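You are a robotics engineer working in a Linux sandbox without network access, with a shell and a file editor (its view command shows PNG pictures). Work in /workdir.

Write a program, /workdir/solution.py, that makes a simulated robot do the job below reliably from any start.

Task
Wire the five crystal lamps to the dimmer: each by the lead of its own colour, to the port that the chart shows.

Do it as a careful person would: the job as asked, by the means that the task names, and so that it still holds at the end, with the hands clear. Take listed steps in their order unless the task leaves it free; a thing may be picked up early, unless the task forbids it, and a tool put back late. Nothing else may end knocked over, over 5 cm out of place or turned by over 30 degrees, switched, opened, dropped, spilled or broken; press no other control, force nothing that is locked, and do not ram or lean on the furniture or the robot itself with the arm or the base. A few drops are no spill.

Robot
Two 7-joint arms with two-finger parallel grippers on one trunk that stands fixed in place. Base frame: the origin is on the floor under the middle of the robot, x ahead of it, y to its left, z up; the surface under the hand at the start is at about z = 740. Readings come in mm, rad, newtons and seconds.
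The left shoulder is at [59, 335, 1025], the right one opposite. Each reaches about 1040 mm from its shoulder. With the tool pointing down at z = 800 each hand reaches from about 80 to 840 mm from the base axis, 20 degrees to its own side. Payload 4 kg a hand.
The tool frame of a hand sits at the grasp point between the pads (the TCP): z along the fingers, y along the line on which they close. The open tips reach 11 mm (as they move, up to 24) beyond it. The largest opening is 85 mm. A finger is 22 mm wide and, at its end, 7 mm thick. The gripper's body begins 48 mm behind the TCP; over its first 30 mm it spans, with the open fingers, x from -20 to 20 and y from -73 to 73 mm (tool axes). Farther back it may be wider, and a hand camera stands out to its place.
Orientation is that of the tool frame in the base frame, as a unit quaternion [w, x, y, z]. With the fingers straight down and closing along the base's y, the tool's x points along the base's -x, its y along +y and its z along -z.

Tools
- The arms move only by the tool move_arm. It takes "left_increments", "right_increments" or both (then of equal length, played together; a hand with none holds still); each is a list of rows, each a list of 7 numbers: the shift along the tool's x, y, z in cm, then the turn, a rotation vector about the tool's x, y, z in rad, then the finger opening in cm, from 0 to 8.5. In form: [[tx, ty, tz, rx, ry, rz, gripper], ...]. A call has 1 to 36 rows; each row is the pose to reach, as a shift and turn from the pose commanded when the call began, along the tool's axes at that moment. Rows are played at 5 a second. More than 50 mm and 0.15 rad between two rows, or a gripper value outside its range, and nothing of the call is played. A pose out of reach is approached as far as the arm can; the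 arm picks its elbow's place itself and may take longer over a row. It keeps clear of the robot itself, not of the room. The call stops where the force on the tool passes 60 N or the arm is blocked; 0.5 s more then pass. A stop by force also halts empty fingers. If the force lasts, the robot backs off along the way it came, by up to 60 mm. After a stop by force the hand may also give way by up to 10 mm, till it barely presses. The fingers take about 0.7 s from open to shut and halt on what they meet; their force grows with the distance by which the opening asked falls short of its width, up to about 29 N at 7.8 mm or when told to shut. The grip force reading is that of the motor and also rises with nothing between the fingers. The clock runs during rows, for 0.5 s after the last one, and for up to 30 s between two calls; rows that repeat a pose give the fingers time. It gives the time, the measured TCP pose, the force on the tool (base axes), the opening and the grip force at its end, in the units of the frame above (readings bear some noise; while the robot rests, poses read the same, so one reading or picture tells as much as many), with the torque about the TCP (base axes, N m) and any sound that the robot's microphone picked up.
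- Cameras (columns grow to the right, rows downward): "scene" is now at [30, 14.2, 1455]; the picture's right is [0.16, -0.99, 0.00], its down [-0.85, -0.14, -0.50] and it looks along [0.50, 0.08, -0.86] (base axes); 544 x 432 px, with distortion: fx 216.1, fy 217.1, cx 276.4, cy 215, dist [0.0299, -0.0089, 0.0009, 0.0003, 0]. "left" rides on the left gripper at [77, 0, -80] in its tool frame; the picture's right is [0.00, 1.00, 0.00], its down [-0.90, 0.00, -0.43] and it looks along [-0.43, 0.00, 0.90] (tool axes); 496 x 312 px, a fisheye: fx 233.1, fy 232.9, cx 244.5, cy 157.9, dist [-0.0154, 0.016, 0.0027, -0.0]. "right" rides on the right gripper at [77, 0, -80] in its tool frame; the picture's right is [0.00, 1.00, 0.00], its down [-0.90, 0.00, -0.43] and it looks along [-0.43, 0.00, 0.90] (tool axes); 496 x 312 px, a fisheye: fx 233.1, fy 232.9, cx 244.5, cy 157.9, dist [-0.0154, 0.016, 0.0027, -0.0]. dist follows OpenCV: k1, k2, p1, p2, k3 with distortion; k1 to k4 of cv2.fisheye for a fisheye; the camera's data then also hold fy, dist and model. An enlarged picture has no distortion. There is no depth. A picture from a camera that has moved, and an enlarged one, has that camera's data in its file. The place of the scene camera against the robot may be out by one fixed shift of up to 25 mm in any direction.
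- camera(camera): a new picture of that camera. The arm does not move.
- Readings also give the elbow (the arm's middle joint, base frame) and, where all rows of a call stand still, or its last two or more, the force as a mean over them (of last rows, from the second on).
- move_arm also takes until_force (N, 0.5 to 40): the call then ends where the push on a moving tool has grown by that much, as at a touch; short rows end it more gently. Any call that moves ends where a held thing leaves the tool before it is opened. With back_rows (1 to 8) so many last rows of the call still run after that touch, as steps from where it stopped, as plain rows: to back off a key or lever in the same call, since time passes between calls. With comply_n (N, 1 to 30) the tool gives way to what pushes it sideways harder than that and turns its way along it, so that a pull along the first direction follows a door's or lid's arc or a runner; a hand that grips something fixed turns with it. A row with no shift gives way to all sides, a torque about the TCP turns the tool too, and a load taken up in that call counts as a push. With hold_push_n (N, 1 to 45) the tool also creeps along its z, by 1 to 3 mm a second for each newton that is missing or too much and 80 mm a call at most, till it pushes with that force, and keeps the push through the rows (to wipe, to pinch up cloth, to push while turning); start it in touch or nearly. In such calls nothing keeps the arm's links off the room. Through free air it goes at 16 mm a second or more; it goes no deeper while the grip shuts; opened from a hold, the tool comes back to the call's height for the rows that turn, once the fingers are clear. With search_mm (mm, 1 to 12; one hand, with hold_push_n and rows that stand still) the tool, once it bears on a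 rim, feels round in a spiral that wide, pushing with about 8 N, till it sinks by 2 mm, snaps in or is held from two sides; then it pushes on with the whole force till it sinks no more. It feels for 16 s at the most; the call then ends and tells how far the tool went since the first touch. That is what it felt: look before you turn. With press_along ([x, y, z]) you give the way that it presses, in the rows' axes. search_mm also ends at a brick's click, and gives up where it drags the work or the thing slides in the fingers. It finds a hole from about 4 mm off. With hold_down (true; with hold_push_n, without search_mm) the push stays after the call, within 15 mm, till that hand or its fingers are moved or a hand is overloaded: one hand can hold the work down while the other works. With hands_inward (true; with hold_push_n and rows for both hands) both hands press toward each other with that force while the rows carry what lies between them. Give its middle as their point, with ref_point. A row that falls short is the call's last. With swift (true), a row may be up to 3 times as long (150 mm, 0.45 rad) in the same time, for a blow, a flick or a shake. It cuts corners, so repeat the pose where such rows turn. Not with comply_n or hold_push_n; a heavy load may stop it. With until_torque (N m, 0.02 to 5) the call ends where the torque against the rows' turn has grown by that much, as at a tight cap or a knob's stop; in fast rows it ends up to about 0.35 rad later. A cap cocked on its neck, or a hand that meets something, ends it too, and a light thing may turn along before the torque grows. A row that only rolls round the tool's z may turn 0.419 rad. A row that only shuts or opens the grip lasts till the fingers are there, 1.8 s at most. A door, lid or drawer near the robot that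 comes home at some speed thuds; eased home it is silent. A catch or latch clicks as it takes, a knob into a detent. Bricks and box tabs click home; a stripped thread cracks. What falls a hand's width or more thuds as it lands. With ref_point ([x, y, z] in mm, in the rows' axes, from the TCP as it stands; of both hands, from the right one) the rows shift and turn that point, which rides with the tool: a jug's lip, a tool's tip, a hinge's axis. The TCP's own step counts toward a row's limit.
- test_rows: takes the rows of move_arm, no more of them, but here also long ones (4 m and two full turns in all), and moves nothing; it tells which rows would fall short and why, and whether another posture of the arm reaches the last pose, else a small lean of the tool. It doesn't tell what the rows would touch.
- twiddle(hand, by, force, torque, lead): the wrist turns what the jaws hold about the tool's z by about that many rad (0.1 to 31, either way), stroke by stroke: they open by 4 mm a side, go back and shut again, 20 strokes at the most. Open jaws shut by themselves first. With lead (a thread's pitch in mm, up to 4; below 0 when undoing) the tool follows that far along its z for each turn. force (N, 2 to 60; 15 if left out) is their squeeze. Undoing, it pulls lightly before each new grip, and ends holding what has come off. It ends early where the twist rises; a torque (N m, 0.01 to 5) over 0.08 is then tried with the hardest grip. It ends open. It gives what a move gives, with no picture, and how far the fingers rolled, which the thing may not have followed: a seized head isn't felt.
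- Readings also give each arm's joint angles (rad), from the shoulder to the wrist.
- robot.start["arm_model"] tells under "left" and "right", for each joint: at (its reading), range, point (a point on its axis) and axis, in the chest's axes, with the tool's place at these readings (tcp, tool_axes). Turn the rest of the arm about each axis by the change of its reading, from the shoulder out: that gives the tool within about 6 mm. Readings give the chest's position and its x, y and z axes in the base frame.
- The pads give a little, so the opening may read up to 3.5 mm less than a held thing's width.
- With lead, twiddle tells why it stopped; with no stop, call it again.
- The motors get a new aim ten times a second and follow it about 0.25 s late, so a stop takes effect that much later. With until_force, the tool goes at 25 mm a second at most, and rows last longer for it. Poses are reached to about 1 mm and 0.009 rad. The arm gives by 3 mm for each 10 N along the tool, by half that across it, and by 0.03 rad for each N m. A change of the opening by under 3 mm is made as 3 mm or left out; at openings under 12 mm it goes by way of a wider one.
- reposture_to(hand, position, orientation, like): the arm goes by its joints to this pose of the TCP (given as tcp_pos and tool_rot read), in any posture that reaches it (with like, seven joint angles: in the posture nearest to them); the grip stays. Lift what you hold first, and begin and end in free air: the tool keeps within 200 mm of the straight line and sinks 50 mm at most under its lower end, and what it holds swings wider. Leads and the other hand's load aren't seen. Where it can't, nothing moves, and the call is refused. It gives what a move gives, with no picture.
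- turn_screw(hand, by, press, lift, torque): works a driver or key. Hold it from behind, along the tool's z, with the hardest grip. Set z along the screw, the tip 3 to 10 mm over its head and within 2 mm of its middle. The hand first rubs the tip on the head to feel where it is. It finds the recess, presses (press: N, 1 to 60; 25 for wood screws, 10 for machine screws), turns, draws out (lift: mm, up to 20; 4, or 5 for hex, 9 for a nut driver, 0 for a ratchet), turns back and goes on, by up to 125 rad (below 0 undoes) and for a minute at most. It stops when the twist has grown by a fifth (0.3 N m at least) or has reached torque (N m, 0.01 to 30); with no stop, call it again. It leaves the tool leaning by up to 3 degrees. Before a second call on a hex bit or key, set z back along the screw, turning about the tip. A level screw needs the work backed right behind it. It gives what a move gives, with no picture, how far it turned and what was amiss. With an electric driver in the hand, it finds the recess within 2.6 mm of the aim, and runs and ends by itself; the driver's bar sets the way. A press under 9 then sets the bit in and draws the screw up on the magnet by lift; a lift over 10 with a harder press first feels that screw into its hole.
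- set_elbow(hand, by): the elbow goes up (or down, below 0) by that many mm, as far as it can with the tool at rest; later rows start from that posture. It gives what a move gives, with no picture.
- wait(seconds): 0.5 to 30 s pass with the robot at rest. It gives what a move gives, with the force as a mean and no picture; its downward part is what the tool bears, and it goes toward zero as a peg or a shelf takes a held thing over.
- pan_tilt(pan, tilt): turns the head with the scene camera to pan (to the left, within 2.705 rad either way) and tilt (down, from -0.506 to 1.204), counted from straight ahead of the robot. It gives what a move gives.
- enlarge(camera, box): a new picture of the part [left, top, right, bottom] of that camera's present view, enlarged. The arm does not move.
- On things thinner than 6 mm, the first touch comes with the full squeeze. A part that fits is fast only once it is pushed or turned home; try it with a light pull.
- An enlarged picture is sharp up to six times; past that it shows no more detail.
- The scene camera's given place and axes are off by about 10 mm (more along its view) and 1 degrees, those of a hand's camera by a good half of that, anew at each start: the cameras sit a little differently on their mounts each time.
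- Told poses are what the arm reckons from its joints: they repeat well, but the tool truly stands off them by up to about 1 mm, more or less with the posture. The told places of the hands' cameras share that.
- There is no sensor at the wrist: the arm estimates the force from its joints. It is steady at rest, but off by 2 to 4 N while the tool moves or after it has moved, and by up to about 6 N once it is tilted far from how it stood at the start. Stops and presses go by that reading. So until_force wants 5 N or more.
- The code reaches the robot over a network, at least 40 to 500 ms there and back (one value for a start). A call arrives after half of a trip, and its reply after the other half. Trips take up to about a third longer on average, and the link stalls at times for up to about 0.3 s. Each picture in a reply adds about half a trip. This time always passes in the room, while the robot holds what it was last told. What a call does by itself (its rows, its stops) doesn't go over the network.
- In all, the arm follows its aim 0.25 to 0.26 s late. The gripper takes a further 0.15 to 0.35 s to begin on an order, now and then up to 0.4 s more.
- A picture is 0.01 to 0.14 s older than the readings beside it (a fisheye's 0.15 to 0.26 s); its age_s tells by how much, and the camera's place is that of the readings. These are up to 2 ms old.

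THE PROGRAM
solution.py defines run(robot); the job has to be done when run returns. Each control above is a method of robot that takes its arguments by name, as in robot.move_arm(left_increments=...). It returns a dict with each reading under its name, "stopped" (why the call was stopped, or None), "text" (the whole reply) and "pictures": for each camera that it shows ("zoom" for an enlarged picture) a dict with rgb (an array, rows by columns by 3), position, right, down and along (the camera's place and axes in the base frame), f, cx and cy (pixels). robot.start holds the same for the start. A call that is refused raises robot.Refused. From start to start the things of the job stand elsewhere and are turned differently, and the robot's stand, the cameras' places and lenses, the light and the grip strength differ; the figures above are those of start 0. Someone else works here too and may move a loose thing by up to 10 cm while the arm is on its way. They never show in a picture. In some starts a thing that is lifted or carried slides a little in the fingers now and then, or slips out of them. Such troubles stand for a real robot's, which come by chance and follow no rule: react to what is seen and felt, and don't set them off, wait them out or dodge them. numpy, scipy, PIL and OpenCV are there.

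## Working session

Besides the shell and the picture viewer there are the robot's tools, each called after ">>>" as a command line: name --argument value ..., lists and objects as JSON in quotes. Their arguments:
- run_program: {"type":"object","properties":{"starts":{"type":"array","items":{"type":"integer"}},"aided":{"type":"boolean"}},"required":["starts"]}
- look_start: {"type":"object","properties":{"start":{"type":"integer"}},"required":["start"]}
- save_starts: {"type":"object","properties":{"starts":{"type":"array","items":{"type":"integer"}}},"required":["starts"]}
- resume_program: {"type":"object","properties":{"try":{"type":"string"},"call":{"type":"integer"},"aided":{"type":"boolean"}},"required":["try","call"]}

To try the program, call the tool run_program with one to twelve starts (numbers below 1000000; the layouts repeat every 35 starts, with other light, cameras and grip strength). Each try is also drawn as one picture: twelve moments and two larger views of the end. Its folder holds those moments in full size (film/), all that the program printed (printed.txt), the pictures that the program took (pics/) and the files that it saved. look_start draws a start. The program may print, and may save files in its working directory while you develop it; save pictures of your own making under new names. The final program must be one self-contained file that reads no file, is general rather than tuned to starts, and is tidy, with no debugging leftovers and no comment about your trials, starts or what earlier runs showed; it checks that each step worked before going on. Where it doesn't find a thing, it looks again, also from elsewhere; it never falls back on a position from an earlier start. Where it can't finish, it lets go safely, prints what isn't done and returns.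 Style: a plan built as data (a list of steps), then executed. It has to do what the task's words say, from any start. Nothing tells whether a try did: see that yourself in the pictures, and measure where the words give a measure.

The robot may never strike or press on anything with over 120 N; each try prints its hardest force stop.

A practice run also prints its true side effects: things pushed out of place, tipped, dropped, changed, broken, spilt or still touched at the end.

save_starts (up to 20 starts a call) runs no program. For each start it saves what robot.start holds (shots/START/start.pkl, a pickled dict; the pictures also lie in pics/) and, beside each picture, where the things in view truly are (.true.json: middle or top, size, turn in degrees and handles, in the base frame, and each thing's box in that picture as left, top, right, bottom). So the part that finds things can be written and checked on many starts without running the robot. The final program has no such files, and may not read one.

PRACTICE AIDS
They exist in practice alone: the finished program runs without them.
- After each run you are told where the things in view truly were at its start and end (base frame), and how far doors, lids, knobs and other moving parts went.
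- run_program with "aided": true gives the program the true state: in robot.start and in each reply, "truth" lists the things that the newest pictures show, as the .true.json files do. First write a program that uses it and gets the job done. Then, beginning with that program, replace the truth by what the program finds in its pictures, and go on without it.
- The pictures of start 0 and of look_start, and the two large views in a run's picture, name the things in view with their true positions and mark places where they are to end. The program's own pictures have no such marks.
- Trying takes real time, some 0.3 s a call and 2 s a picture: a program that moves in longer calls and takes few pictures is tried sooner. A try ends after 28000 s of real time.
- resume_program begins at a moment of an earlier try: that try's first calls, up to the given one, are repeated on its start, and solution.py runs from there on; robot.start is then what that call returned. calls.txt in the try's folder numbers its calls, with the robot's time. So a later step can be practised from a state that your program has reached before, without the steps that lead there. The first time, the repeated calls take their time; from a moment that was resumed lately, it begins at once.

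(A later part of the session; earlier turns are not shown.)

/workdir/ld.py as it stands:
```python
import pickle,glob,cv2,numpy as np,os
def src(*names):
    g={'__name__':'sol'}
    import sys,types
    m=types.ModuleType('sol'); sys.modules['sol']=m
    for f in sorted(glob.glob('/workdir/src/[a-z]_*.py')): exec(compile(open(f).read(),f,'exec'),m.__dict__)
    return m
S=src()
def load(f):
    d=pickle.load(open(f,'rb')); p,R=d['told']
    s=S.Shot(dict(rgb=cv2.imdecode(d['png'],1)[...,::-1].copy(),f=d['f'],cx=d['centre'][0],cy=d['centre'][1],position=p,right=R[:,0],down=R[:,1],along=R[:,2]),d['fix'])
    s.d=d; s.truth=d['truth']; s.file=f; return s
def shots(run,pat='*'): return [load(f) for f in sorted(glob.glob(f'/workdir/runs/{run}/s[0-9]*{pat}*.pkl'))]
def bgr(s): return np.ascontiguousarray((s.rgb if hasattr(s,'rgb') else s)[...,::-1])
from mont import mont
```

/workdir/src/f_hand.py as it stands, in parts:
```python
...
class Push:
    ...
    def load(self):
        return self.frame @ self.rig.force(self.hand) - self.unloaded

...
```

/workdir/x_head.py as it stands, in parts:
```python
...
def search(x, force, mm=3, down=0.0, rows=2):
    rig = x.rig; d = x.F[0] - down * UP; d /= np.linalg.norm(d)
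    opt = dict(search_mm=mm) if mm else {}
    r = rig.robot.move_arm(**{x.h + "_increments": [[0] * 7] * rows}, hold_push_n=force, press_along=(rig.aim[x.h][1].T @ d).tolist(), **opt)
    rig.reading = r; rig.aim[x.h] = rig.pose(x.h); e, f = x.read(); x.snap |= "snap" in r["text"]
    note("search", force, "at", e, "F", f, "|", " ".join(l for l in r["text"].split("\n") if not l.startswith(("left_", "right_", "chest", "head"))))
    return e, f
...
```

```bash
cd /workdir && cat src/c_maps.py src/e_measure.py src/dev.py; cat build.sh x.sh sm.py
```

```text
# ---------------------------------------------------------------------------------- maps and colours

class Map:
    """What pictures show of a plane: rows run along `first`, columns along `second`, `cell` mm apart."""

    def __init__(self, shots, centre, first, second, rows, columns, cell=1.0):
        self.shots, self.cell = shots, cell
        self.origin = centre + rows[0] * first + columns[0] * second
        self.basis = np.array([second, first])
        size = [int((span[1] - span[0]) / cell) + 1 for span in (columns, rows)]
        self.points = self.world(np.stack(np.meshgrid(np.arange(size[0]), np.arange(size[1])), -1))
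        self.rgb, self.shown = colours_at(shots, self.points)

    @classmethod
    def level(cls, shots, centre, along, across, yaw=0.0, cell=1.0):
        return cls(shots, centre, heading(yaw), leftward(yaw), along, across, cell)

    def world(self, uv):
        return self.origin + self.cell * np.asarray(uv, float) @ self.basis

    def pixel(self, points):
        """Where these points appear on the map, as seen from the camera."""
        eye, normal = self.shots[0].position, np.cross(*self.basis)
        rays, depth = np.asarray(points, float) - eye, (self.origin - eye) @ normal
        stretch = 1 / np.maximum(rays @ normal / depth, 0.05)
        return (eye + rays * stretch[..., None] - self.origin) @ self.basis.T / self.cell

    def at(self, layer, points):
        return sample(layer.astype(np.float32), self.pixel(points))

    def covered(self, corners):
        """Where a convex thing with these corners appears."""
        mask = np.zeros(self.shown.shape, np.uint8)
        cv2.fillConvexPoly(mask, cv2.convexHull(np.round(self.pixel(corners)).astype(np.int32)), 1)
        return mask > 0

    def hidden_by(self, fixtures):
        return np.any([self.covered(block(f.centre, f.yaw, *box)) for f in fixtures for box in f.boxes()], 0)


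def colours_at(shots, points):
    """Colours at a grid of points from the first picture that shows each, matched in exposure."""
    rgb, shown = shots[0].warp(points)
    rgb = rgb.astype(np.float32)
    for shot in shots[1:]:
        other, also = shot.warp(points)
        both = shown & also
        gain = np.median((rgb[both] + 1) / (other[both] + 1.0), 0) if both.sum() > 200 else 1.0
        rgb[also & ~shown] = other[also & ~shown] * gain
        shown = shown | also
    return rgb, shown


def disc(diameter):
    size = int(round(diameter)) | 1
    return cv2.getStructuringElement(cv2.MORPH_ELLIPSE, (size, size))


def morph(image, operation, diameter):
    if image.dtype == bool:
        return cv2.morphologyEx(image.astype(np.uint8), operation, disc(diameter)) > 0
    return cv2.morphologyEx(image, operation, disc(diameter))


def ramp(value, low, high):
    return np.clip((value - low) / (high - low), 0.0, 1.0).astype(np.float32)


def circle(radius, count):
    angles = np.arange(count) * 2 * np.pi / count
    return radius * np.stack([np.cos(angles), np.sin(angles)], -1)


def around(image, offsets):
    """The image's values at each of these offsets from every pixel."""
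    size = image.shape[::-1]
    return np.array([cv2.warpAffine(image, np.array([[1, 0, -du], [0, 1, -dv]], np.float32), size,
                                    borderMode=cv2.BORDER_REPLICATE) for du, dv in offsets])


class Tones:
    """Log brightness and log colour ratios of an image that has `scale` pixels for each mm."""

    def __init__(self, rgb, scale=1.0):
        log = np.log(cv2.GaussianBlur(rgb.astype(np.float32), (0, 0), 0.6) + 10)
        self.scale = scale
        self.light = log.mean(-1)
        self.chroma = np.dstack([log[..., 0] - log[..., 1], log[..., 2] - log[..., 1]])
        pale = (np.abs(self.chroma).max(-1) < 0.45) & (self.light > np.log(55))
        pale = pale if pale.sum() > 50 else np.ones_like(pale)
        greenish = pale & (self.chroma[..., 0] <= np.percentile(self.chroma[pale][:, 0], 60))
        self.table_light = float(np.median(self.light[greenish]))
        self.chroma -= np.median(self.chroma[greenish], 0)
        self.strength = np.linalg.norm(self.chroma, axis=-1)

    def likeness(self, colour):
        """From 0 to 1: how much each pixel looks like a lead of this colour on the table."""
        if colour == "white":
            size = int(20 * self.scale) | 1
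            ground = cv2.morphologyEx(np.maximum(self.light, self.table_light - 0.5), cv2.MORPH_OPEN,
                                      np.ones((size, size), np.uint8))
            raised = self.light - np.maximum(ground, self.table_light - 0.3)
            fringe = morph(self.likeness("orange") > 0.6, cv2.MORPH_DILATE, 4 + self.scale)
            return (ramp(raised + self.chroma[..., 0], 0.12, 0.30) * ramp(self.strength, 0.45, 0.30)
                    * ramp(self.chroma[..., 0], 0.02, 0.07) * ~fringe)
        along = self.chroma @ np.array(HUES[colour], np.float32)
        return ramp(along, 0.16, 0.44) * ramp(along / np.maximum(self.strength, 1e-3), 0.74, 0.86)

    def unlike(self, colour):
        """Which pixels are clearly not of this colour, however they are shaded."""
        if colour == "white":
            return self.strength > 0.45
        return (self.chroma @ np.array(HUES[colour]) < np.maximum(0.12, 0.6 * self.strength)) & (self.light > np.log(45))


# ---------------------------------------------------------------------------------- measuring at close range

def socket_marks(shot, fixture):
    """Pixel centres of round marks like this fixture's sockets: pale rings on the dimmer, a dark hole on a lamp."""
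    scale = shot.scale(fixture.centre)
    diameter, sign = (12.5, 1) if fixture.is_dimmer else (7.0, -1)
    grey = sign * cv2.GaussianBlur(shot.rgb.mean(-1).astype(np.float32), (0, 0), max(0.6, 0.2 * scale))
    window = np.ones((int(0.8 * diameter * scale) | 1,) * 2, np.uint8)
    high, low = cv2.dilate(grey, window), cv2.erode(grey, window)
    mask = ((2 * grey > high + low) & (high - low > 18)).astype(np.uint8)
    contours, links = cv2.findContours(mask, cv2.RETR_CCOMP, cv2.CHAIN_APPROX_NONE)
    marks = []
    for k, contour in enumerate(contours):
        child, parent = links[0, k, 2:]
        if parent >= 0 or len(contour) < 20:
            continue
        middle, sizes, _ = cv2.fitEllipse(contour)
        area = cv2.contourArea(contour)
        hollow = child >= 0 and cv2.contourArea(contours[child]) > 0.15 * area
        size = (max(sizes) + 1) / shot.scale(shot.hit(middle, SOCKET_Z))
        if (hollow == fixture.is_dimmer and abs(area - np.pi / 4 * np.prod(sizes)) < 0.04 * area
                and min(sizes) > 0.3 * max(sizes) and 0.75 < size / diameter < 1.3):
            marks.append(middle)
    return np.array(marks).reshape(-1, 2)


def match_ports(shot, marks, dimmer, within):
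    """(port, pixel) for each mark that lies near a port."""
    pairs = []
    for mark in marks:
        gaps = [flat_distance(shot.hit(mark, SOCKET_Z), dimmer.socket(port)) for port in PORTS]
        if min(gaps) < within:
            pairs.append((PORTS[int(np.argmin(gaps))], mark))
    return pairs


def dimmer_from_row(shot, marks):
    """The dimmer, if five of these marks stand in an even row."""
    points = shot.hit(marks, SOCKET_Z)
    for first, last in product(points, points):
        across = first - last
        if across[1] > 0 and abs(np.linalg.norm(across) / (4 * PORT_PITCH) - 1) < 0.15:
            if all(np.linalg.norm(points - last - across * k / 4, axis=1).min() < 4 for k in (1, 2, 3)):
                return Fixture((first + last) / 2, float(np.arctan2(-across[0], across[1])), True)
    return None


def finger_seam(shot, pose):
    """The pixel at which the dark seam between the pale pads of a shut hand at this pose is seen."""
    tcp, tool = pose
    view = Map([shot], tcp + tool @ SEAM, tool[:, 2], tool[:, 1], (-7, 7), (-14, 14), cell=0.1)
    light = np.log(np.median(view.rgb.mean(-1), 0) + 10)
    pad = ndimage.uniform_filter1d(light, 25)
    contrast = np.minimum(np.roll(pad, 27), np.roll(pad, -27)) - ndimage.uniform_filter1d(light, 9)
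    near = 40 + np.argmax(contrast[40:-40]) + np.arange(-14, 15)
    darkness = np.maximum(min(light[near[0]], light[near[-1]]) - light[near], 1e-6)
    return shot.project(view.world([np.average(near, weights=darkness), 70]))


def fit_hand_camera(sightings, dimmer, seam):
    """The camera's fix and the dimmer that agree with all (shot, port, pixel), and the misfit in mm.

    The seam, as (shot, the hand's pose, pixel), has to lie midway between the fingers.
    """
    def off_seam(fix):
        shot, (tcp, tool), pixel = seam
        shot.correct(fix)
        middle = tcp + tool @ SEAM
        return (shot.project(middle) - pixel)[:1] / shot.scale(middle)

    def placed(x):
        return Fixture(dimmer.centre + [x[6], x[7], 0], dimmer.yaw + x[8], True)

    def errors(x):
        return np.concatenate([(shot.correct(x[:6]).project(placed(x).socket(port)) - pixel) / shot.scale(dimmer.centre)
                               for shot, port, pixel in sightings])

    def residuals(x):
        return np.concatenate([errors(x) / 0.25, off_seam(x[:6]) / 0.02, x[:3] / 7, x[3:6] / 0.012])

    x = least_squares(residuals, np.zeros(9), loss="soft_l1", f_scale=2.0,
                      x_scale=[1, 1, 1, 0.01, 0.01, 0.01, 1, 1, 0.01]).x
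    return x[:6], placed(x), float(np.median(np.abs(errors(x))))


def fit_head_camera(shot, pixels, points):
    """The fix with which the head camera sees these points at these pixels."""
    def errors(fix):
        miss = shot.correct(fix).project(points) - pixels
        return np.concatenate([miss.ravel(), fix[:3] / 18, fix[3:] / 0.018])

    return least_squares(errors, np.zeros(6), loss="soft_l1", f_scale=2.0, x_scale=[1, 1, 1, 0.002, 0.002, 0.002]).x


def silhouette(shot, plug, margin=0.0):
    """How much of each pixel the plug's body and cone cover."""
    across = np.cross(UP, plug.axis)
    across /= np.linalg.norm(across)
    rim = circle(1.0, 24) @ np.array([across, np.cross(plug.axis, across)])
    mask = np.zeros(shot.rgb.shape[:2], np.uint8)
    for ends in (((BODY / 2, 6.9), (-BODY / 2, 6.9)), ((-BODY / 2, 4.5), (-BODY / 2 - CONE, 3.0))):
        uv = shot.project(np.concatenate([plug.centre + along * plug.axis + (radius + margin) * rim
                                          for along, radius in ends]))
        cv2.fillConvexPoly(mask, cv2.convexHull(np.round(16 * uv).astype(np.int32)), 255, cv2.LINE_AA, 4)
    return mask / np.float32(255)


def fit_plug(shot, like, plug):
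    """A plug that lies on the table, fitted to its outline; and the share of that outline which it fills."""
    evidence = cv2.GaussianBlur(like, (0, 0), 0.6 * shot.scale(plug.centre)) - 0.5

    def placed(x):
        return Plug(plug.centre + [x[0], x[1], 0], heading(plug.yaw + x[2] / 20))

    best = minimize(lambda x: -(evidence * silhouette(shot, placed(x))).sum(), np.zeros(3), method="Nelder-Mead",
                    options={"initial_simplex": np.vstack([np.zeros(3), 2 * np.eye(3)]), "xatol": 0.05, "fatol": 5}).x
    mask = silhouette(shot, placed(best))
    return placed(best), float((like * mask).sum() / max(mask.sum(), 1.0))


def plug_offsets(shot, colour, plug):
    """How far ahead of this place a gripped plug rests and how far its nose points down, from its rims."""
    rims = [(BODY / 2, 6.0, 1, range(-40, 41, 10)), (-BODY / 2, 6.0, -1, (-135, -127, -120, -112, 112, 120, 127, 135)),
            (-BODY / 2, 6.0, 0, range(-45, 46, 15)), (-BODY / 2 - CONE, 3.0, 0, range(-60, 61, 20))]
    along, across, up, outward, weights = np.array([
        (place, radius * np.sin(angle), radius * np.cos(angle), outward, 1 / len(angles))
        for place, radius, outward, angles in rims for angle in np.radians(angles)]).T
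    shifts, pitches = np.array(list(product(np.arange(-12, 12.1, 0.2), np.arange(-0.12, 0.3, 0.01)))).T
    cos, sin = np.cos(pitches)[:, None], np.sin(pitches)[:, None]
    local = shifts[:, None] + cos * along + sin * up, across, BODY / 2 * abs(sin) - sin * along + cos * up
    points = plug.centre + np.stack(np.broadcast_arrays(*local), -1) @ plug.frame

    def step(layers, width):
        ahead, behind = (shot.project(points + side * width * plug.axis) for side in (1, -1))
        return np.array([sample(layer, behind) - sample(layer, ahead) for layer in layers])

    log = np.log(cv2.GaussianBlur(shot.rgb.astype(np.float32), (0, 0), 1.0) + 20)
    edges = np.minimum(np.linalg.norm(step(cv2.split(log), 0.5), axis=0), 0.6)
    outline = outward * step([Tones(shot.rgb, shot.scale(plug.centre)).likeness(colour)], 3.0)[0]
    best = np.argmax((edges + 0.4 * outline) @ weights)
    return float(shifts[best]), float(pitches[best])


def strange_share(shot, colour, plug):
    """The share of a held plug's outline in which something of another colour is seen."""
    inside = silhouette(shot, plug, -2.2) > 0.5
    return float(Tones(shot.rgb).unlike(colour)[inside].mean()) if inside.any() else 1.0


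class Surroundings:
    """A close view of the table round a place on a lead: the lead's own points, and those of other leads."""

    def __init__(self, shot, colour, place, fixtures):
        self.view = view = Map.level([shot], place.centre, (-70, 60), (-60, 60), place.yaw, cell=0.5)
        tones, free = Tones(view.rgb, 2.0), view.shown & ~view.hidden_by(fixtures)
        self.like = tones.likeness(colour) * free
        others = (np.max([tones.likeness(other) for other in COLOURS if other != colour], 0) > 0.5) & free
        self.own, self.others = (morph(mask, cv2.MORPH_OPEN, 5) for mask in (self.like > 0.5, others))
        self.grey = tones.strength < 0.4

    def coordinates(self, place):
        return np.moveaxis((self.view.points - place.centre) @ place.frame[:2].T, -1, 0)

    def cord_near(self, place):
        """The stretch of the lead's own cord that runs past this place, if there is one."""
        along, across = self.coordinates(place)
        labels, count = ndimage.label(self.own & (abs(along) < 14) & (abs(across) < 32))
        stretches = [(along[labels == k], across[labels == k]) for k in range(1, count + 1)]
        lines = [np.polyfit(a, b, 1) for a, b in stretches if np.ptp(a) > 22 and len(a) < 4 * 9 * 28]
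        if not lines:
            return None
        slope, aside = min(lines, key=lambda line: abs(line[1]))
        return Plug(place.centre + aside * place.frame[1], heading(place.yaw + np.arctan(slope)))

    def obstacles(self, place):
        """What is not this plug or stretch of cord, with its coordinates."""
        along, across = self.coordinates(place)
        pin = self.grey & (abs(along - BODY / 2 - PIN / 2) < 8) & (abs(across) < 4)
        found = self.others & ~pin | self.own & (abs(across) > 11) & (along > -BODY / 2 - CONE)
        return along[found], across[found]

    def in_the_way(self, place, half_width):
        """The area of other cords in a strip across this place, as long as the fingers are wide."""
        along, across = self.obstacles(place)
        return 0.25 * np.count_nonzero((abs(along - 2) < 17) & (abs(across) < half_width))

    def way_out(self, plug):
        """How far the plug has to be drawn back to get it from under what lies on its nose."""
        along, across = self.obstacles(plug)
        over = along[(abs(across) < 4) & (along > 0) & (along < 30)]
        return 38 - float(over.min()) if len(over) > 20 else 0.0

import pickle as _pk, json as _js
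_log = {"n": 0, "truth": None, "tag": ""}
def _hook(robot):
    class R:
        start = robot.start; Refused = robot.Refused
        def __getattr__(s, k):
            fn = getattr(robot, k)
            def call(**a):
                r = fn(**a); _log["calls"] = _log.get("calls", 0) + 1; _log["t"] = r.get("time_s", _log.get("t"))
                for line in r["text"].split("\n"):
                    if "heard" in line and line.strip() != "heard: snap": note("   HEARD", line)
                if "truth" in r and k == "enlarge": _log["truth"] = r["truth"]
                return r
            return call
    return R()
_look = Rig.look
def _dlook(self, camera, points):
    import sys
    s = _look(self, camera, points); _log["n"] += 1
    who = sys._getframe(1).f_code.co_name
    s.name = f"s{_log['n']:03d}_{who}_{camera}"; s.truth = _log["truth"]
    _pk.dump(dict(png=cv2.imencode('.png', s.rgb[..., ::-1])[1], f=s.f, centre=s.centre, told=s.told, fix=self.fix[camera].copy(), truth=_log["truth"], camera=camera,
                  pose=None if camera == "scene" else self.pose(camera), call=_log.get("calls"), points=np.array(points), tag=_log["tag"],
                  width=None if camera == "scene" else self.width(camera)), open(s.name + ".pkl", "wb"))
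    return s
Rig.look = _dlook
def _fmt(v):
    if isinstance(v, (Fixture, Plug)): return f"({v.centre[0]:.1f},{v.centre[1]:.1f},{v.centre[2]:.1f}|{np.degrees(v.yaw):.1f})"
    if isinstance(v, Grip): return f"<{v.hand[0]}{v.tilt},{v.kind},y{v.turn:.1f}>"
    if isinstance(v, dict): return " ".join(f"{k}:{_fmt(x)}" for k, x in v.items())
    if isinstance(v, (list, tuple, np.ndarray)): return "[" + " ".join(_fmt(x) for x in v) + "]"
    if isinstance(v, (float, np.floating)): return f"{v:.1f}" if abs(v) >= 1 else f"{v:.3f}" if abs(v) < .05 else f"{v:.2f}"
    return str(v)
def note(*a):
    open("log.txt", "a").write(f"c{_log.get('calls')} s{_log['n']} t{_log.get('t') or 0:.0f} " + " ".join(_fmt(x) for x in a) + "\n")
def truth(shot, name, plug=None):
    T = [t for t in (shot.truth or []) if t["name"].endswith(name + (" plug" if plug else ""))]
    if not T: return ""
    if plug is None: return "T", [(t["name"], t["centre"], t["yaw"] + 90) for t in T]
    t = min(T, key=lambda t: np.linalg.norm(t["centre"] - plug.centre))
    return "T", np.array([plug.axis, leftward(plug.yaw), UP]) @ (t["centre"] - plug.centre), np.degrees(wrap(np.radians(t["yaw"] + 90) - plug.yaw)), t.get("tilt")
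import dataclasses as _dc
def _plain(v):
    if _dc.is_dataclass(v) and not isinstance(v, type): return {"__dc__": type(v).__name__, **{f.name: _plain(getattr(v, f.name)) for f in _dc.fields(v)}}
    if isinstance(v, dict): return {k: _plain(x) for k, x in v.items()}
    if isinstance(v, (list, tuple)): return type(v)(_plain(x) for x in v)
    return v
def _rich(v):
        d = {k: _rich(x) for k, x in v.items() if k != "__dc__"}
        return globals()[v["__dc__"]](**d) if "__dc__" in v else d
    if isinstance(v, (list, tuple)): return type(v)(_rich(x) for x in v)
    return v
def save_state(job, tag=""):
    rig = {k: v for k, v in vars(job.rig).items() if k not in ("robot", "reading", "lens")}
    lens = {c: {k: (np.zeros(np.shape(v), np.uint8) if k == "rgb" else v) for k, v in p.items()} for c, p in job.rig.lens.items()}
    import gzip
    _pk.dump((_plain({k: v for k, v in vars(job).items() if k not in ("rig", "table")}), _plain(rig), lens, dict(_log, truth=None)), gzip.open(f"state_{_log.get('calls', 0)}.gz", "wb"))
    note("STATE", tag)
def restore(robot, run, call):
    import gzip
    j, r, lens, log = _pk.load(gzip.open(f"/workdir/runs/{run}/state_{call}.gz"))
    job = Job.__new__(Job); job.rig = Rig.__new__(Rig); vars(job).update(_rich(j)); vars(job.rig).update(_rich(r))
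    job.rig.robot = _hook(robot); job.rig.reading = robot.start; job.rig.lens = lens; _log.update(log)
    return job
#!/bin/bash
cd /workdir
if [ "$1" = final ]; then cat src/[a-z]_*.py | grep -v '#dev' | sed 's/Job(_hook(robot))/Job(robot)/' > solution.py; else cat src/[a-z]_*.py src/dev.py > solution.py; fi
python3 -c "import ast;ast.parse(open('solution.py').read())" && wc -l solution.py
#!/bin/bash
cd /workdir; cat src/[a-z]_*.py src/dev.py - > solution.py; python3 -c "import ast;ast.parse(open('solution.py').read())" && wc -l solution.py
import sys,re,glob
# sm.py RUN [bad]  one line per advance
for f in sorted(glob.glob(f'runs/{sys.argv[1]}*/log.txt'),key=lambda f:int(re.search(r'start(\d+)',f).group(1))):
    rows=[]; cur=None; peak=0
    for l in open(f):
        last=r if 'r' in dir() else ''; l=l.rstrip(); c,s,t,rest=l.split(' ',3); r=rest.strip()
        if r.startswith('STATE'): cur=[f'{c} {s} {r[6:8]}']; rows.append(cur); peak=0; continue
        if cur is None: 
            if r.startswith(('STEP','NOHOLE')): rows.append([c,s,'!'+r[:90]])
            continue
        if m:=re.match(r'examine \w+ <(\S+?),\w+,y(\S+)> head \S+ fine \((-?\d+)\.\d,(-?\d+)\.\d,\S+\|(-?\d+)\.\d\) (\S+)',r): cur.append(f'({m[3]},{m[4]}|{m[5]})'+(f' fill{m[6]}' if float(m[6])<.85 else ''))
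        elif m:=re.match(r'options \[(\S+)',r):
            if float(m[1])>0: cur.append('opt'+r[8:].replace('.0','').replace(' ',','))
        elif m:=re.match(r'shut <(\S+)> (\S+)',r): cur.append(m[1].replace(',y0.0','').replace(',firm','')+('' if 12.5<float(m[2])<14 else ' w'+m[2]))
        elif m:=re.match(r'hold \S+ \S+ (\S+) (\S+)',r):
            if last.startswith('shut'):
                if abs(float(m[2]))>3: cur.append('p'+m[2])
                if abs(float(m[1])-.5)>3: cur.append('sh'+m[1])
        elif r.startswith('HELD'): cur.append('H' if 'True' in r else '!NOTHELD')
        elif r.startswith('retake'): cur.append('re'+re.sub(r',746.8|\.\d','',r[7:]))
        elif r.startswith('AGAIN'): cur.append('!AG'+('+' if 'True' in r else '-'))
        elif m:=re.match(r'to \[.*?\] \[.*?\] \[(\S+) \S+ \S+\] ?(SNAP)?',r):
            if not m[2]: peak=max(peak,-float(m[1]))
        elif m:=re.match(r'RESULT the \w+ lead in (port \d|its lamp) \w+ (\w+)',r): cur.append(f"=>{m[1][-1].replace('p','L')} {peak:.0f}N"+('' if m[2]=='True' else ' FAIL'))
        elif m:=re.match(r'spot \((-?\d+)\.\d,(-?\d+)\.\d,\S+\|(-?\d+)',r): cur.append(f'spot({m[1]},{m[2]}|{m[3]})')
        elif r.startswith(('TROUBLE','STEP','RISE','UNDONE','MOVED','HEARD','lay_down','NOHOLE','WRONG','PRESSED','TIGHT','high')): cur.append('!'+r.replace('TROUBLE ','').replace('the ','').replace(' hand was stopped: stopped in','').replace(': force on tool changed by as much as was asked','')[:44])
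        elif r.startswith('DRAW'): cur.append('!'+re.sub(r',746.8|\.\d','',r))
        elif r.startswith('cord'): cur.append('cord '+r.split()[-1])
        elif r.startswith('END'): rows.append([c,t,'!'+r])
    print('==',f.split('/')[1],len(rows)-1,'moves; peaks',' '.join(re.findall(r'(\d+)N',' '.join(' '.join(r) for r in rows))))
    for r in rows:
        line=' '.join(r)
        if len(sys.argv)<3 or '!' in line or 'FAIL' in line: print(line[:230])
```

```bash
cd /workdir && ls runs | tail -30 && for r in 034 035 036; do python3 sm.py $r; done > /tmp/all.txt; python3 - <<'E'
import re
L=[l for l in open('/tmp/all.txt') if '=>' in l]
from collections import Counter
C=Counter()
for l in L:
    first=l.split('=>')[0]; res=l.split('=>')[1]
    kind='retake' if ' re(' in first else 'regrasp' if ' sh' in first else 'pitched' if re.search(r' p-?\d',first) else 'plain'
    fail='FAIL' in res[:14]
    C[kind,fail]+=1
    if fail or '!AG' in l: print(l.strip()[:250])
print(C)
E
grep '^==' /tmp/all.txt; cat t14.py | head -30
```

```text
033_start1
033_start2
033_start3
033_start4
033_start6
033_start7
033_start8
034_start4
034_start7
034_start8
035_start0
035_start1
035_start10
035_start2
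035_start3
035_start5
035_start6
035_start9
036_start11
036_start12
036_start13
036_start14
036_start15
036_start16
036_start17
036_start18
036_start19
037_start17
038_start17
039_start16
c419 s118 wh (484,-255|-86) opt[53.8,14,70] r0.1,light p4.0 re(557,-165|-17) r0.1 p3.4 !NOHOLE (607.7,-21.3,770.0|-10.4) [] H =>4 22N FAIL r0.1 sh4.8 r0.1 !AG+
c316 s90 wh (595,-2|-29) opt[50,14,70] l0.1,light re(575,-49|0) l0.1 p6.3 sh-7.6 l0.1 p7.4 =>L 17N FAIL re(659,106|-22) l0.1 sh-6.4 l0.1 !NOHOLE (693.0,189.0,770.0|3.1) [] =>L 18N
c114 s44 wh (424,-218|29) l0.1 p-5.7 =>L 23N FAIL l0.1 !AG+
c236 s71 bl (381,75|93) opt[94.2,14,70] l0.1,light re(423,10|0) l0.1 sh11.6 l0.1 p-3.4 sh11.2 !NOHOLE (605.7,-73.3,770.0|16.8) [[617.0 -106 H =>3 12N FAIL l0.1 sh7.8 l0.1 !AG- l0.1 !AG- l0.1 sh-4.6 l0.1 !AG+
c101 s42 pu (604,-106|-7) l0.1 H =>1 19N FAIL l0.1 !AG+
c176 s60 gr (463,-169|53) opt[59.5,14,70] r0.1,light re(542,-181|0) r0.1 p-4.0 sh11.4 r0.1 p-4.6 sh11.6 H =>5 16N FAIL re(554,-230|0) r0.1 p-6.9 sh12.0 r0.1 sh5.6 !NOTHELD =>5 16N FAIL re(446,-218|0) r0.1 sh5.2 r0.1 sh8.2 spot(510
c536 s139 bl (447,-26|98) opt[254.2,14,70] r0.1,light,y-0.4 p11.5 sh4.0 re(535,-37|28) r0.1 p6.3 sh3.6 r0.1 p6.3 sh-4.0 !NOTHELD =>3 24N FAIL re(535,-37|28) r0.1 p6.3 sh-10.0 r0.1 p4.6 sh12.0 !blue plug does not sit cleanly in fin
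c599 s150 bl (515,-54|58) l0.1 p9.7 =>3 18N FAIL re(517,-227|-11) l0.1 =>3 18N FAIL re(566,-179|-22) l0.1 p4.6 sh3.8 l0.1 p4.6 sh8.4 =>3 18N FAIL l0.1 sh7.4 l0.1 p-3.4 !AG- l0.1 sh-4.4 l0.1 !AG- l0.1 !AG- !MOVED dimmer (640.3,-145
c371 s105 wh (556,-206|-83) opt[56.2,14,70] r0.1,light p7.4 re(599,-122|-17) r0.1 p7.4 sh-4.8 r0.1 p8.0 sh-6.2 !NOHOLE (649.9,21.3,770.0|-2.0) [] H =>4 25N FAIL re(421,-110|-51) r0.1 sh-8.0 r0.1 sh-12.0 !NOHOLE (651.2,21.5,770.0|-
c417 s109 wh (584,-229|-26) r0.1 !NOHOLE (688.4,-113.6,770.0|-15.1) [] H =>4 19N FAIL r0.1 !AG+
c367 s106 pu (625,-161|-60) fill0.83 opt[3.5,22.2,70] r0.1 p6.9 =>L 12N FAIL re(663,-236|0) r0.1 sh-4.2 r0.1 =>L 16N FAIL r0.1 p-4.0 sh-9.8 r0.1 p-5.2 !AG- r0.1 p-5.2 sh-3.4 r0.1 p-4.6 !AG- r0.1 p-5.2 sh-7.6 r0.1 !AG-
Counter({('plain', False): 149, ('retake', False): 28, ('pitched', False): 14, ('retake', True): 6, ('pitched', True): 3, ('plain', True): 2, ('regrasp', False): 1})
== 034_start4 14 moves; peaks 20 15 13 6 15 15 20 12 6 22
== 034_start7 18 moves; peaks 23 12 16 9 20 17 18 21 13 20 17
== 034_start8 12 moves; peaks 9 5 23 6 10 17 12 10 12 13
== 035_start0 13 moves; peaks 12 9 11 19 10 11 15 13 16 14
== 035_start1 12 moves; peaks 20 17 13 14 14 13 12 12 18 17
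== 035_start2 17 moves; peaks 14 17 14 8 17 14 14 14 15 21
== 035_start3 15 moves; peaks 13 17 16 16 9 12 12 15 19 12
== 035_start5 16 moves; peaks 11 19 14 5 17 15 17 17 6 15
== 035_start6 12 moves; peaks 8 19 11 17 8 17 7 18 15 15
== 035_start9 14 moves; peaks 15 9 9 10 17 22 15 12 10 14
== 035_start10 13 moves; peaks 18 19 14 8 20 13 17 12 18 11
== 036_start11 17 moves; peaks 17 12 5 16 16 18 12 10 15 8 13 24 18 18 18
== 036_start12 13 moves; peaks 9 19 17 15 9 16 7 13 17 25 14
== 036_start13 11 moves; peaks 14 13 9 9 10 10 10 14 12 15
== 036_start14 12 moves; peaks 15 16 14 8 9 19 19 8 9 19
== 036_start15 12 moves; peaks 10 15 13 19 5 13 16 16 13 12
== 036_start16 19 moves; peaks 11 17 13 14 15 9 16 12 16 16 7 21
== 036_start17 53 moves; peaks 14 12 20 12 9 18 16 18 21
== 036_start18 11 moves; peaks 8 13 10 6 18 11 9 11 14 5
== 036_start19 10 moves; peaks 18 14 15 11 14 19 16 7 12 5
import re,glob,sys
for run in sys.argv[1:]:
  for f in sorted(glob.glob(f'runs/{run}_*/log.txt')):
    L=[l for l in open(f) if '   to ' not in l]
    seq=[];pre=''
    for i,l in enumerate(L):
        if ' hold ' in l and ' shut ' in L[i-1] and 'firm' in L[i-1]:
            m=re.search(r'hold (\S+) (\S+) (\S+) (\S+) \[T \[(\S+) (\S+) (\S+)\] (\S+) (\S+)\]',l)
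            if not seq: pre=L[i-2].split()[3]; c=l.split()[:2]
            seq.append((m.group(3),m.group(5),m.group(4),m.group(9)) if m else None)
        elif ' shut ' not in l:
            if len(seq)>1 : print(f[5:-8],*c,pre,' -> '.join(f"{s[0]}(T{s[1]} p{s[2]}/{s[3]})" if s else '?' for s in seq), '|', ' '.join(l.split()[3:6])[:30])
            seq=[]
```

```bash
cd /workdir && cat lg.sh; ./lg.sh 036_start16 367 470 | cut -c1-170 | head -120
```

```text
#!/bin/bash
# lg.sh run from to
awk -v a=$2 -v b=$3 '{n=substr($1,2)+0; if(n>=a&&n<=b) print}' /workdir/runs/$1/log.txt | grep -v -E "parked|STATE${4:+|$4}" | sed 's/,746.8|/|/g; s/,770.0|/|/g; s/0\.000/0/g; s/the //g' | cut -c1-${W:-165}
c369 s106 t719   short left [3.7 0.60 -0.40] [0.10 -0.60 -0.10]  1430.1] left joints allow a turn about tool's z of: [1.396, -5.934] chest position: [0.1, 0.1, 1024.
c373 s109 t720 loose purple [(627.3,-164.4|-60.0)]
c375 s110 t725 examine purple <r0.1,firm,y0.0> head (627.3,-164.4|-60.0) fine (625.3,-161.1|-60.9) 0.83 [T [6.1 0.84 0.20] 0.92 90]
c375 s110 t725   options [3.5 22.2 70]
c378 s110 t732   shut <r0.1,firm,y0.0> 13.7 [0.10 1.9 0.90] [-0.74 0.23 0.32]
c379 s111 t732   hold 13.7 0.001 0.80 6.9 [T [6.1 0.61 0.20] -0.08 90]
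c381 s111 t741   sight purple lead in its lamp 90 28.0 -20.2 62.1
c382 s112 t741   hole 3 [-0.61 0.61 0] [9.2 8.1] [T [[amethyst lamp [805.0 -232.0 827.0] 9.0]]]
c385 s113 t747   hold 13.2 0 4.0 -5.7 [T [8.1 0.45 -0.36] 0.45 98]
c385 s113 t747   lined [] [0 1.6 0]
c386 s113 t748    to [-13.0 0 0.30] [-13.8 0.40 -0.64] [-1.9 -0.34 -1.8] 
c387 s113 t749    to [-8.0 0 0.30] [-11.4 -0.34 -2.2] [-6.3 -0.62 0.10] 
c388 s113 t753    to [-4.9 0 0.60] [-10.7 -1.3 -1.8] [-12.3 -2.5 1.8] 
c389 s113 t754    to [-13.0 0 3.0] [-15.0 1.2 3.4] [-4.2 0.10 2.7] 
c390 s113 t755    to [-8.0 0 3.0] [-14.8 1.1 3.7] [-11.9 0.19 3.7] 
c391 s113 t759    to [-8.3 0 3.3] [-13.7 1.5 1.3] [-7.9 -0.69 -1.4] 
c392 s113 t760    to [-7.0 -0.35 0] [-13.4 1.5 0.86] [-11.3 -0.31 2.8] 
c393 s113 t760    to [-5.7 -0.50 -2.6] [-11.8 1.6 -1.6] [-11.4 0.015 3.1] 
c394 s113 t761    to [-4.4 -0.49 -5.0] [-10.7 1.5 -3.6] [-12.0 0.001 3.1] 
c395 s113 t762    to [-3.1 -0.49 -7.3] [-9.5 1.6 -6.7] [-11.1 0.17 3.5] 
c396 s113 t763    to [-1.8 -0.41 -9.4] [-7.9 1.3 -8.5] [-10.6 -0.10 2.8] 
c397 s113 t764    to [-0.47 -0.46 -11.6] [-6.6 1.4 -11.0] [-11.5 -0.48 3.0] 
c398 s113 t764    to [0.83 -0.70 -14.0] [-5.1 1.5 -12.5] [-10.3 0.26 4.4] 
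c399 s113 t765    to [10.8 -0.70 -15.0] [6.1 1.3 -14.2] [-9.1 -0.11 3.7] 
c401 s113 t767    to [-1.1 2.2 -12.8] [-0.53 3.3 -12.1] [6.7 0.45 2.5] 
c402 s113 t768    to [-14.6 2.2 -12.8] [-14.5 2.4 -12.9] [7.5 0.75 1.5] 
c402 s113 t768   RESULT purple lead in its lamp right False depth -14.5 stuck False roll 0
c403 s113 t769    to [-23.0 0 0] [-23.0 0.91 -0.44] [6.3 -0.10 -0.40] 
c403 s113 t769   retake (663.3,-236.4|0.0)
c408 s113 t778   shut <r0.1,firm,y0.0> 13.7 [-1.2 0.10 2.9] [0.57 0.80 0.22]
c409 s114 t778   hold 13.7 0 -4.2 0.57 [T [-3.6 0.51 0.20] 0.77 90]
c412 s114 t782   shut <r0.1,firm,y0.0> 13.7 [0.50 1.3 3.1] [0.08 1.4 0.32]
c413 s115 t782   hold 13.7 0 -2.4 -0 [T [-2.3 0.11 0.20] -0.23 90]
c415 s115 t789   sight purple lead in its lamp 90 28.0 -18.1 46.5
c416 s116 t789   hole 3 [8.8 -0.63 0] [8.1 8.1] [T [[amethyst lamp [813.0 -231.0 827.0] 9.0]]]
c419 s117 t795   hold 13.7 0 -3.2 -1.1 [T [-2.9 0.52 0.30] -0.39 92]
c419 s117 t795   lined [[-0.67 0.16 0]] [-0.70 2.0 -0.40]
c420 s117 t796    to [-13.0 0 0.30] [-12.5 1.7 -0.10] [-0.35 -1.1 0.10] 
c421 s117 t797    to [-8.0 0 0.30] [-7.5 1.2 -0.70] [1.1 0.042 -0.40] 
c422 s117 t798    to [-6.5 0 0.30] [-6.3 1.8 -0.50] [0.64 -0.50 -0.10] 
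c423 s117 t798    to [-5.0 0 0.30] [-4.5 1.2 -0.10] [-0.23 -0.88 1.1] 
c424 s117 t799    to [-3.5 0 0.30] [-3.9 1.4 -0.40] [-3.8 -0.98 1.3] 
c425 s117 t800    to [-2.0 0 0.30] [-3.5 1.0 -0.70] [-6.7 -1.1 1.9] 
c426 s117 t801    to [-0.50 0 0.30] [-3.2 0.80 -0.60] [-8.2 -1.9 1.4] 
c427 s117 t805    to [3.3 0 0.60] [-0.57 1.6 -0.70] [-10.9 -0.37 1.6] 
c428 s117 t806    to [4.6 -0.18 -2.7] [-0.09 1.5 -0.30] [-14.1 0.20 6.0] 
c429 s117 t806    to [5.9 -0.08 -3.1] [2.2 1.7 -0.70] [-13.4 -0.71 7.3] 
c430 s117 t807    to [7.2 -0.44 -2.5] [2.4 1.7 -0.50] [-14.8 0.10 6.4] 
c431 s117 t808    to [8.5 -0.39 -2.6] [4.2 1.6 -0.80] [-15.1 -0.88 6.4] 
c432 s117 t809    to [9.8 -0.82 -2.6] [5.3 1.5 -1.2] [-15.4 -0.52 5.6] 
c433 s117 t810    to [11.1 -1.1 -3.3] [6.5 1.6 -1.6] [-15.2 -0.86 6.1] 
c434 s117 t810    to [12.4 -1.5 -3.5] [7.7 1.6 -2.3] [-16.2 -0.012 5.9] 
c435 s117 t811    to [22.4 -1.5 -4.5] [18.0 0.99 -5.7] [-12.4 0.67 3.2] 
c437 s117 t813    to [11.5 1.1 -5.7] [16.0 2.0 -5.9] [9.7 -0.88 -2.9] 
c438 s117 t814    to [18.0 1.1 -5.7] [16.0 2.0 -5.7] [-4.4 -1.8 1.6] 
c438 s117 t814   RESULT purple lead in its lamp right False depth 16.0 stuck True roll 0
c441 s117 t818   shut <r0.1,firm,y0.0> 13.7 [0.40 2.3 0.30] [0.37 1.9 -0.20]
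c442 s118 t818   hold 13.7 0.003 -9.8 -4.0 [T [-3.5 0.65 -4.0] -4.1 101]
c445 s118 t822   shut <r0.1,firm,y0.0> 13.7 [-0.70 -1.3 0.50] [0.22 0.31 -0.30]
c446 s119 t822   hold 13.7 0 -1.0 -5.2 [T [5.3 0.48 -4.0] -5.1 101]
c447 s119 t823    to [1.3 0 0] [0.22 -0 -0.30] [-2.3 0.23 0.50] 
c448 s119 t823    to [2.6 0.11 0.35] [0.32 -0.014 -0.20] [-7.8 -0.81 2.1] 
c449 s119 t824    to [3.9 -0.29 -0.57] [0.43 0.07 -0.10] [-10.1 -0.97 2.8] 
c450 s119 t825    to [5.2 -0.78 -2.5] [0.60 -0.16 0] [-12.6 -0.62 6.4] 
c451 s119 t826    to [6.5 -1.1 -2.5] [1.8 0.07 -0.60] [-14.2 -0.30 6.1] 
c452 s119 t826    to [7.8 -1.2 -2.8] [2.0 0.16 -0.60] [-17.3 -0.66 8.0] 
c453 s119 t827    to [9.1 -1.6 -1.8] [4.1 0.76 -1.5] [-13.4 -0.21 4.2] 
c454 s119 t828    to [10.4 -1.7 -3.4] [4.9 0.95 -1.7] [-15.8 0.030 6.5] 
c455 s119 t829    to [11.7 -1.7 -3.4] [6.5 1.0 -1.7] [-14.4 0.24 5.8] 
c456 s119 t830    to [13.0 -1.5 -3.9] [8.1 0.89 -2.1] [-14.1 0.20 6.0] 
c457 s119 t830    to [14.3 -1.4 -4.2] [8.1 0.89 -2.1] [-16.1 -0.027 6.6] 
c458 s119 t831    to [15.6 -1.4 -4.2] [11.5 1.5 -2.1] [-12.9 0.64 6.1] 
c459 s119 t832    to [27.6 -1.4 -5.1] [23.2 1.9 -2.4] [-14.0 2.0 7.1] 
c460 s119 t833   AGAIN purple lead in its lamp False 23.2
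c463 s119 t837   shut <r0.1,firm,y0.0> 13.7 [0.60 2.8 -0.80] [1.2 2.0 -0.50]
c464 s120 t837   hold 13.7 0 -3.4 -5.2 [T [2.6 0.61 -4.0] -4.1 101]
c467 s120 t841   shut <r0.1,firm,y0.0> 13.7 [-0.50 -1.4 -1.3] [0.71 0.25 -0.10]
c468 s121 t841   hold 13.7 0 -0.80 -4.6 [T [6.0 0.35 -4.0] -5.1 101]
c469 s121 t842    to [1.3 0 0] [0.71 -0 0] [-2.5 -0.14 0.80] 
c470 s121 t843    to [2.6 -0.07 0.56] [0.81 -0.014 0] [-5.5 -0.73 1.7] 
```

```bash
cd /workdir && cat > t15.py <<'E'
import sys,glob,pickle,re,numpy as np
# lamp/dimmer displacement and peak forces per start
for run in sys.argv[1:]:
  for d in sorted(glob.glob(f'runs/{run}_*'),key=lambda f:int(re.search(r'start(\d+)',f).group(1))):
    fs=sorted(glob.glob(d+'/s*_scene.pkl')); first={};last={}
    for f in fs[:8]+fs[-6:]:
        for t in pickle.load(open(f,'rb'))['truth'] or []:
            if t['name'].endswith(('lamp','dimmer')):
                first.setdefault(t['name'],t); last[t['name']]=t
    peak=0;P={}
    for l in open(d+'/log.txt'):
        if m:=re.search(r'to \[.*?\] \[.*?\] \[(\S+) \S+ \S+\] ?(SNAP)?',l):
            if not m[2]: peak=max(peak,-float(m[1]))
        if m:=re.search(r'RESULT the (\w+) lead in (port|its)',l):
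            if m[2]=='its': P[m[1]]=peak
            peak=0
    col=dict(salt='orange',selenite='white',amethyst='purple',agate='blue',onyx='green')
    print(d[5:].ljust(12),' '.join(f"{n[:4]} {np.linalg.norm(np.array(last[n]['centre'][:2])-first[n]['centre'][:2]):2.0f}mm {P.get(col.get(n.split()[0]),0):2.0f}N ({first[n]['centre'][0]:.0f},{first[n]['centre'][1]:.0f})|" for n in sorted(first)))
E
python3 t15.py 034 035 036; python3 - <<'E'
import re,glob
import numpy as np
R=[]
for f in sorted(glob.glob('/workdir/runs/03[456]_*/log.txt')):
    L=[l for l in open(f) if '   to ' not in l]
    for i,l in enumerate(L):
        if ' lined ' in l and ' hold ' in L[i-1]:
            m=re.search(r'hold (\S+) (\S+) (\S+) (\S+) \[T \[(\S+) (\S+) (\S+)\] (\S+) (\S+)\]',L[i-1])
            if not m: continue
            res=next((k for k in L[i:i+4] if 'RESULT' in k),'')
            R.append([float(m[k]) for k in (3,5,4,9,7)]+[' True depth' in res])
R=np.array(R); R[:,3]=90-R[:,3]
print(len(R)); print('shift err',np.percentile(R[:,0]-R[:,1],[1,5,25,50,75,95,99]).round(1)); print('pitch err',np.percentile(R[:,2]-R[:,3],[1,5,25,50,75,95,99]).round(1))
print('true shift',np.percentile(R[:,1],[1,5,25,50,75,95,99]).round(1),'true pitch',np.percentile(R[:,3],[1,5,25,50,75,95,99]).round(1))
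for r in R:
    if abs(r[0])>3 or abs(r[2])>4 or abs(r[1])>3 or abs(r[3])>4 or not r[5]: print(r.round(1))
E
```

```text
034_start4   
034_start7   
034_start8   
035_start0   
035_start1   
035_start2   
035_start3   
035_start5   
035_start6   
035_start9   
035_start10  
036_start11  
036_start12  
036_start13  
036_start14  
036_start15  
036_start16  
036_start17  
036_start18  
036_start19  
210
shift err [-2.2 -1.4 -0.2  0.5  1.3  2.1  3.7]
pitch err [-3.2 -0.6 -0.1 -0.   0.6  1.5  5.2]
true shift [-6.  -3.  -1.  -0.2  0.6  3.9  8. ] true pitch [-5.  -3.   0.   0.   0.   2.   4.9]
[ 4.4  4.7 -4.  -5.   0.   1. ]
[2.6 0.3 2.9 3.  0.5 0. ]
[-0.   0.9 -3.4 -5.   0.3  1. ]
[ -0.8  -6.   13.2 -20.   17.6   0. ]
[-1.8 -5.6 -0.   6.   4.   0. ]
[-2.4 -0.9 10.3  5.  -1.7  0. ]
[-1.2 -3.4 -0.6 -1.  -0.3  1. ]
[3.4 2.4 0.6 0.  0.6 1. ]
[3.4 1.9 1.1 1.  0.  1. ]
[ 5.2  3.2  1.7 -1.  -0.2  1. ]
[7.6 6.4 3.4 1.  0.7 1. ]
[-2.6 -3.2  0.6  0.   0.   1. ]
[ 9.  11.2  4.   3.  -2.   0. ]
[-1.4 -1.9  0.6  0.   0.1  0. ]
[-3.8 -3.1  2.3  2.  -0.1  1. ]
[ 2.8  3.5 -0.   0.  -0.2  1. ]
[10.2 12.7  8.6  4.  -2.7  0. ]
[ 6.2  4.6 -0.6  0.  -0.7  0. ]
[-6.  -5.8 -0.  -1.  -1.5  0. ]
[-1.2 -1.  -1.7 -2.  -1.1  0. ]
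[ 2.6  1.  -0.   0.  -0.1  0. ]
[ 8.4  6.4 -0.   1.   1.1  0. ]
[-2.2 -3.3  0.6  0.  -0.4  1. ]
[ 4.   4.3 -1.7 -2.  -0.6  1. ]
[-7.8 -7.1  0.6  0.  -1.1  0. ]
[  8.8 -18.8  12.6   0.   -0.1   0. ]
[-2.4 -3.7 -0.6  0.  -0.6  1. ]
[-4.  -2.3 -1.1 -3.  -2.   1. ]
[ 6.8  5.9 -0.6  0.  -0.5  1. ]
[ 6.8  6.5 -0.   0.   0.1  1. ]
[-0.2 -1.2  1.7  5.   1.4  0. ]
[ 6.2  6.2 -0.6  0.   0.7  1. ]
[-3.4 -3.6 -2.3 -4.  -1.   1. ]
[ 4.   8.1 -5.7 -8.  -0.4  0. ]
[-3.2 -2.9 -1.1 -2.   0.3  0. ]
[ 3.2  1.8  1.1  0.  -0.1  1. ]
```

```bash
cd /workdir && ls runs/036_start16 | head -20; ls runs/036_start16 | grep -v pkl | grep -v state; tail -5 runs/036_start16/printed.txt; cat sv.py | head -20
```

```text
calls.txt
film
film.png
log.txt
pics
printed.txt
s001_tiles_scene.pkl
s002_tiles_scene.pkl
s003_tiles_scene.pkl
s004_study_chart_scene.pkl
s005_calibrate_left.pkl
s006_calibrate_left.pkl
s007_calibrate_left.pkl
s008_calibrate_left.pkl
s009_calibrate_left.pkl
s010_calibrate_left.pkl
s011_calibrate_left.pkl
s012_calibrate_left.pkl
s013_calibrate_right.pkl
s014_calibrate_right.pkl
calls.txt
film
film.png
log.txt
pics
printed.txt
solution.py
Could not inspect the connections: the right hand was stopped: stopped in row 2 (right hand): the force on the tool changed by as much as was asked; the commanded pose now lies on the row's line, as far along as the tool got
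Could not inspect the connections: the right hand was stopped: stopped in row 2 (right hand): the force on the tool changed by as much as was asked; the commanded pose now lies on the row's line, as far along as the tool got
Could not inspect the connections: the purple lead was not gripped cleanly
All five lamps are wired.
1254.7 679
import sys
from ld import *
# sv.py run cols scale n1 n2 ...
run=sys.argv[1]; ims=[]
for n in sys.argv[4:]:
    r=run
    if ':' in n: r,n=n.split(':')
    f=glob.glob(f'/workdir/runs/{r}/s{int(n):03d}_*.pkl')[0]
    im=bgr(load(f)).copy(); cv2.putText(im,r[-7:]+' '+os.path.basename(f)[:-4],(2,12),0,0.45,(0,255,255),1); ims.append(im)
mont(ims,'/workdir/v/a.png',int(sys.argv[2]),float(sys.argv[3]))
```

```bash
cd /workdir && python3 -c "
import pickle,glob
for f in sorted(glob.glob('runs/036_start16/s*.pkl'))[:7]:
    t=pickle.load(open(f,'rb'))['truth']; print(f, t and [x['name'] for x in t])
"; tail -32 runs/036_start16/log.txt | grep -v '   to ' | cut -c1-200; df -h /workdir | tail -1
```

```text
runs/036_start16/s001_tiles_scene.pkl ['orange lead', 'orange plug', 'orange plug', 'white lead', 'white plug', 'white plug', 'purple lead', 'purple plug', 'purple plug', 'blue lead', 'blue plug', 'blue plug', 'green lead', 'green plug', 'green plug', 'end ball']
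runs/036_start16/s002_tiles_scene.pkl ['orange lead', 'orange plug', 'orange plug', 'white lead', 'white plug', 'white plug', 'purple lead', 'purple plug', 'purple plug', 'blue lead', 'blue plug', 'blue plug', 'green lead', 'green plug', 'green plug', 'end ball']
runs/036_start16/s003_tiles_scene.pkl ['orange lead', 'orange plug', 'orange plug', 'white lead', 'white plug', 'white plug', 'purple lead', 'purple plug', 'purple plug', 'blue lead', 'blue plug', 'blue plug', 'green lead', 'green plug', 'green plug', 'end ball']
runs/036_start16/s004_study_chart_scene.pkl ['orange lead', 'orange plug', 'orange plug', 'white lead', 'white plug', 'white plug', 'purple lead', 'purple plug', 'purple plug', 'blue lead', 'blue plug', 'blue plug', 'green lead', 'green plug', 'green plug', 'end ball']
runs/036_start16/s005_calibrate_left.pkl ['orange lead', 'orange plug', 'orange plug', 'white lead', 'white plug', 'white plug', 'purple lead', 'purple plug', 'purple plug', 'blue lead', 'blue plug', 'blue plug', 'green lead', 'green plug', 'green plug', 'lamp dimmer']
runs/036_start16/s006_calibrate_left.pkl ['orange lead', 'orange plug', 'orange plug', 'white lead', 'white plug', 'white plug', 'purple lead', 'purple plug', 'purple plug', 'blue lead', 'blue plug', 'blue plug', 'green lead', 'green plug', 'green plug', 'lamp dimmer']
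runs/036_start16/s007_calibrate_left.pkl ['orange lead', 'orange plug', 'orange plug', 'white lead', 'white plug', 'white plug', 'purple lead', 'purple plug', 'purple plug', 'blue lead', 'blue plug', 'blue plug', 'green lead', 'green plug', 'green plug', 'lamp dimmer']
c625 s157 t1152   shut <r0.1,firm,y0.0> 0.000 [-0.10 1.2 -0.60] [1.6 -0.20 -0.68]
c627 s157 t1154 STEP inspect the connections the purple lead was not gripped cleanly
c632 s160 t1166 UNDONE the purple lead in its lamp
c632 s160 t1166 STATE purple
c635 s163 t1166 loose purple [(744.7,-204.9,746.8|0.0)]
c637 s164 t1171 examine purple <r0.34,firm,y0.4> head (744.7,-204.9,746.8|0.0) fine (742.5,-204.7,746.8|5.5) 0.93 [T [1.5 -0.43 0.20] 0.54 90]
c637 s164 t1171   options [0.000 14.0 70]
c640 s164 t1178   shut <r0.26,firm,y0.4> 13.7 [-1.1 1.3 1.1] [1.9 0.046 0.07]
c641 s165 t1178   hold 13.7 0.000 -2.0 4.0 [T [-1.0 -0.95 0.20] 0.62 89]
c642 s165 t1181   spot (662.7,-284.9,746.8|0.0)
c645 s165 t1191 STATE purple
c650 s168 t1204 loose purple [(658.7,-278.9,746.8|-30.0)]
c652 s169 t1207 examine purple <r0.1,firm,y0.0> head (658.7,-278.9,746.8|-30.0) fine (655.4,-277.3,746.8|-28.1) 0.93 [T [1.3 1.00 0.20] 0.09 90]
c652 s169 t1207   options [0.000 14.0 70]
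c655 s169 t1214   shut <r0.1,firm,y0.0> 13.7 [-0.10 1.7 3.9] [1.3 2.0 0.32]
c656 s170 t1214   hold 13.7 0.000 -0.000 0.57 [T [1.2 1.3 0.20] 0.09 90]
c658 s170 t1223   sight the purple lead in its lamp 90 28.0 -18.1 46.5
c659 s171 t1223   hole 3 [1.6 11.6 0.000] [8.1 3.0] [T [[amethyst lamp [854.0 -220.0 827.0] 4.0]]]
c662 s172 t1228   hold 13.7 0.000 -0.80 0.57 [T [-0.62 0.69 0.10] 0.25 90]
c662 s172 t1228   lined [[-0.74 -0.32 0.000]] [-1.1 1.1 0.60]
c673 s172 t1241   RESULT the purple lead in its lamp right True depth 1.3 stuck True roll 0
c679 s175 t1255 END []
/dev/vda        252G  7.0G   75G   9% /
```

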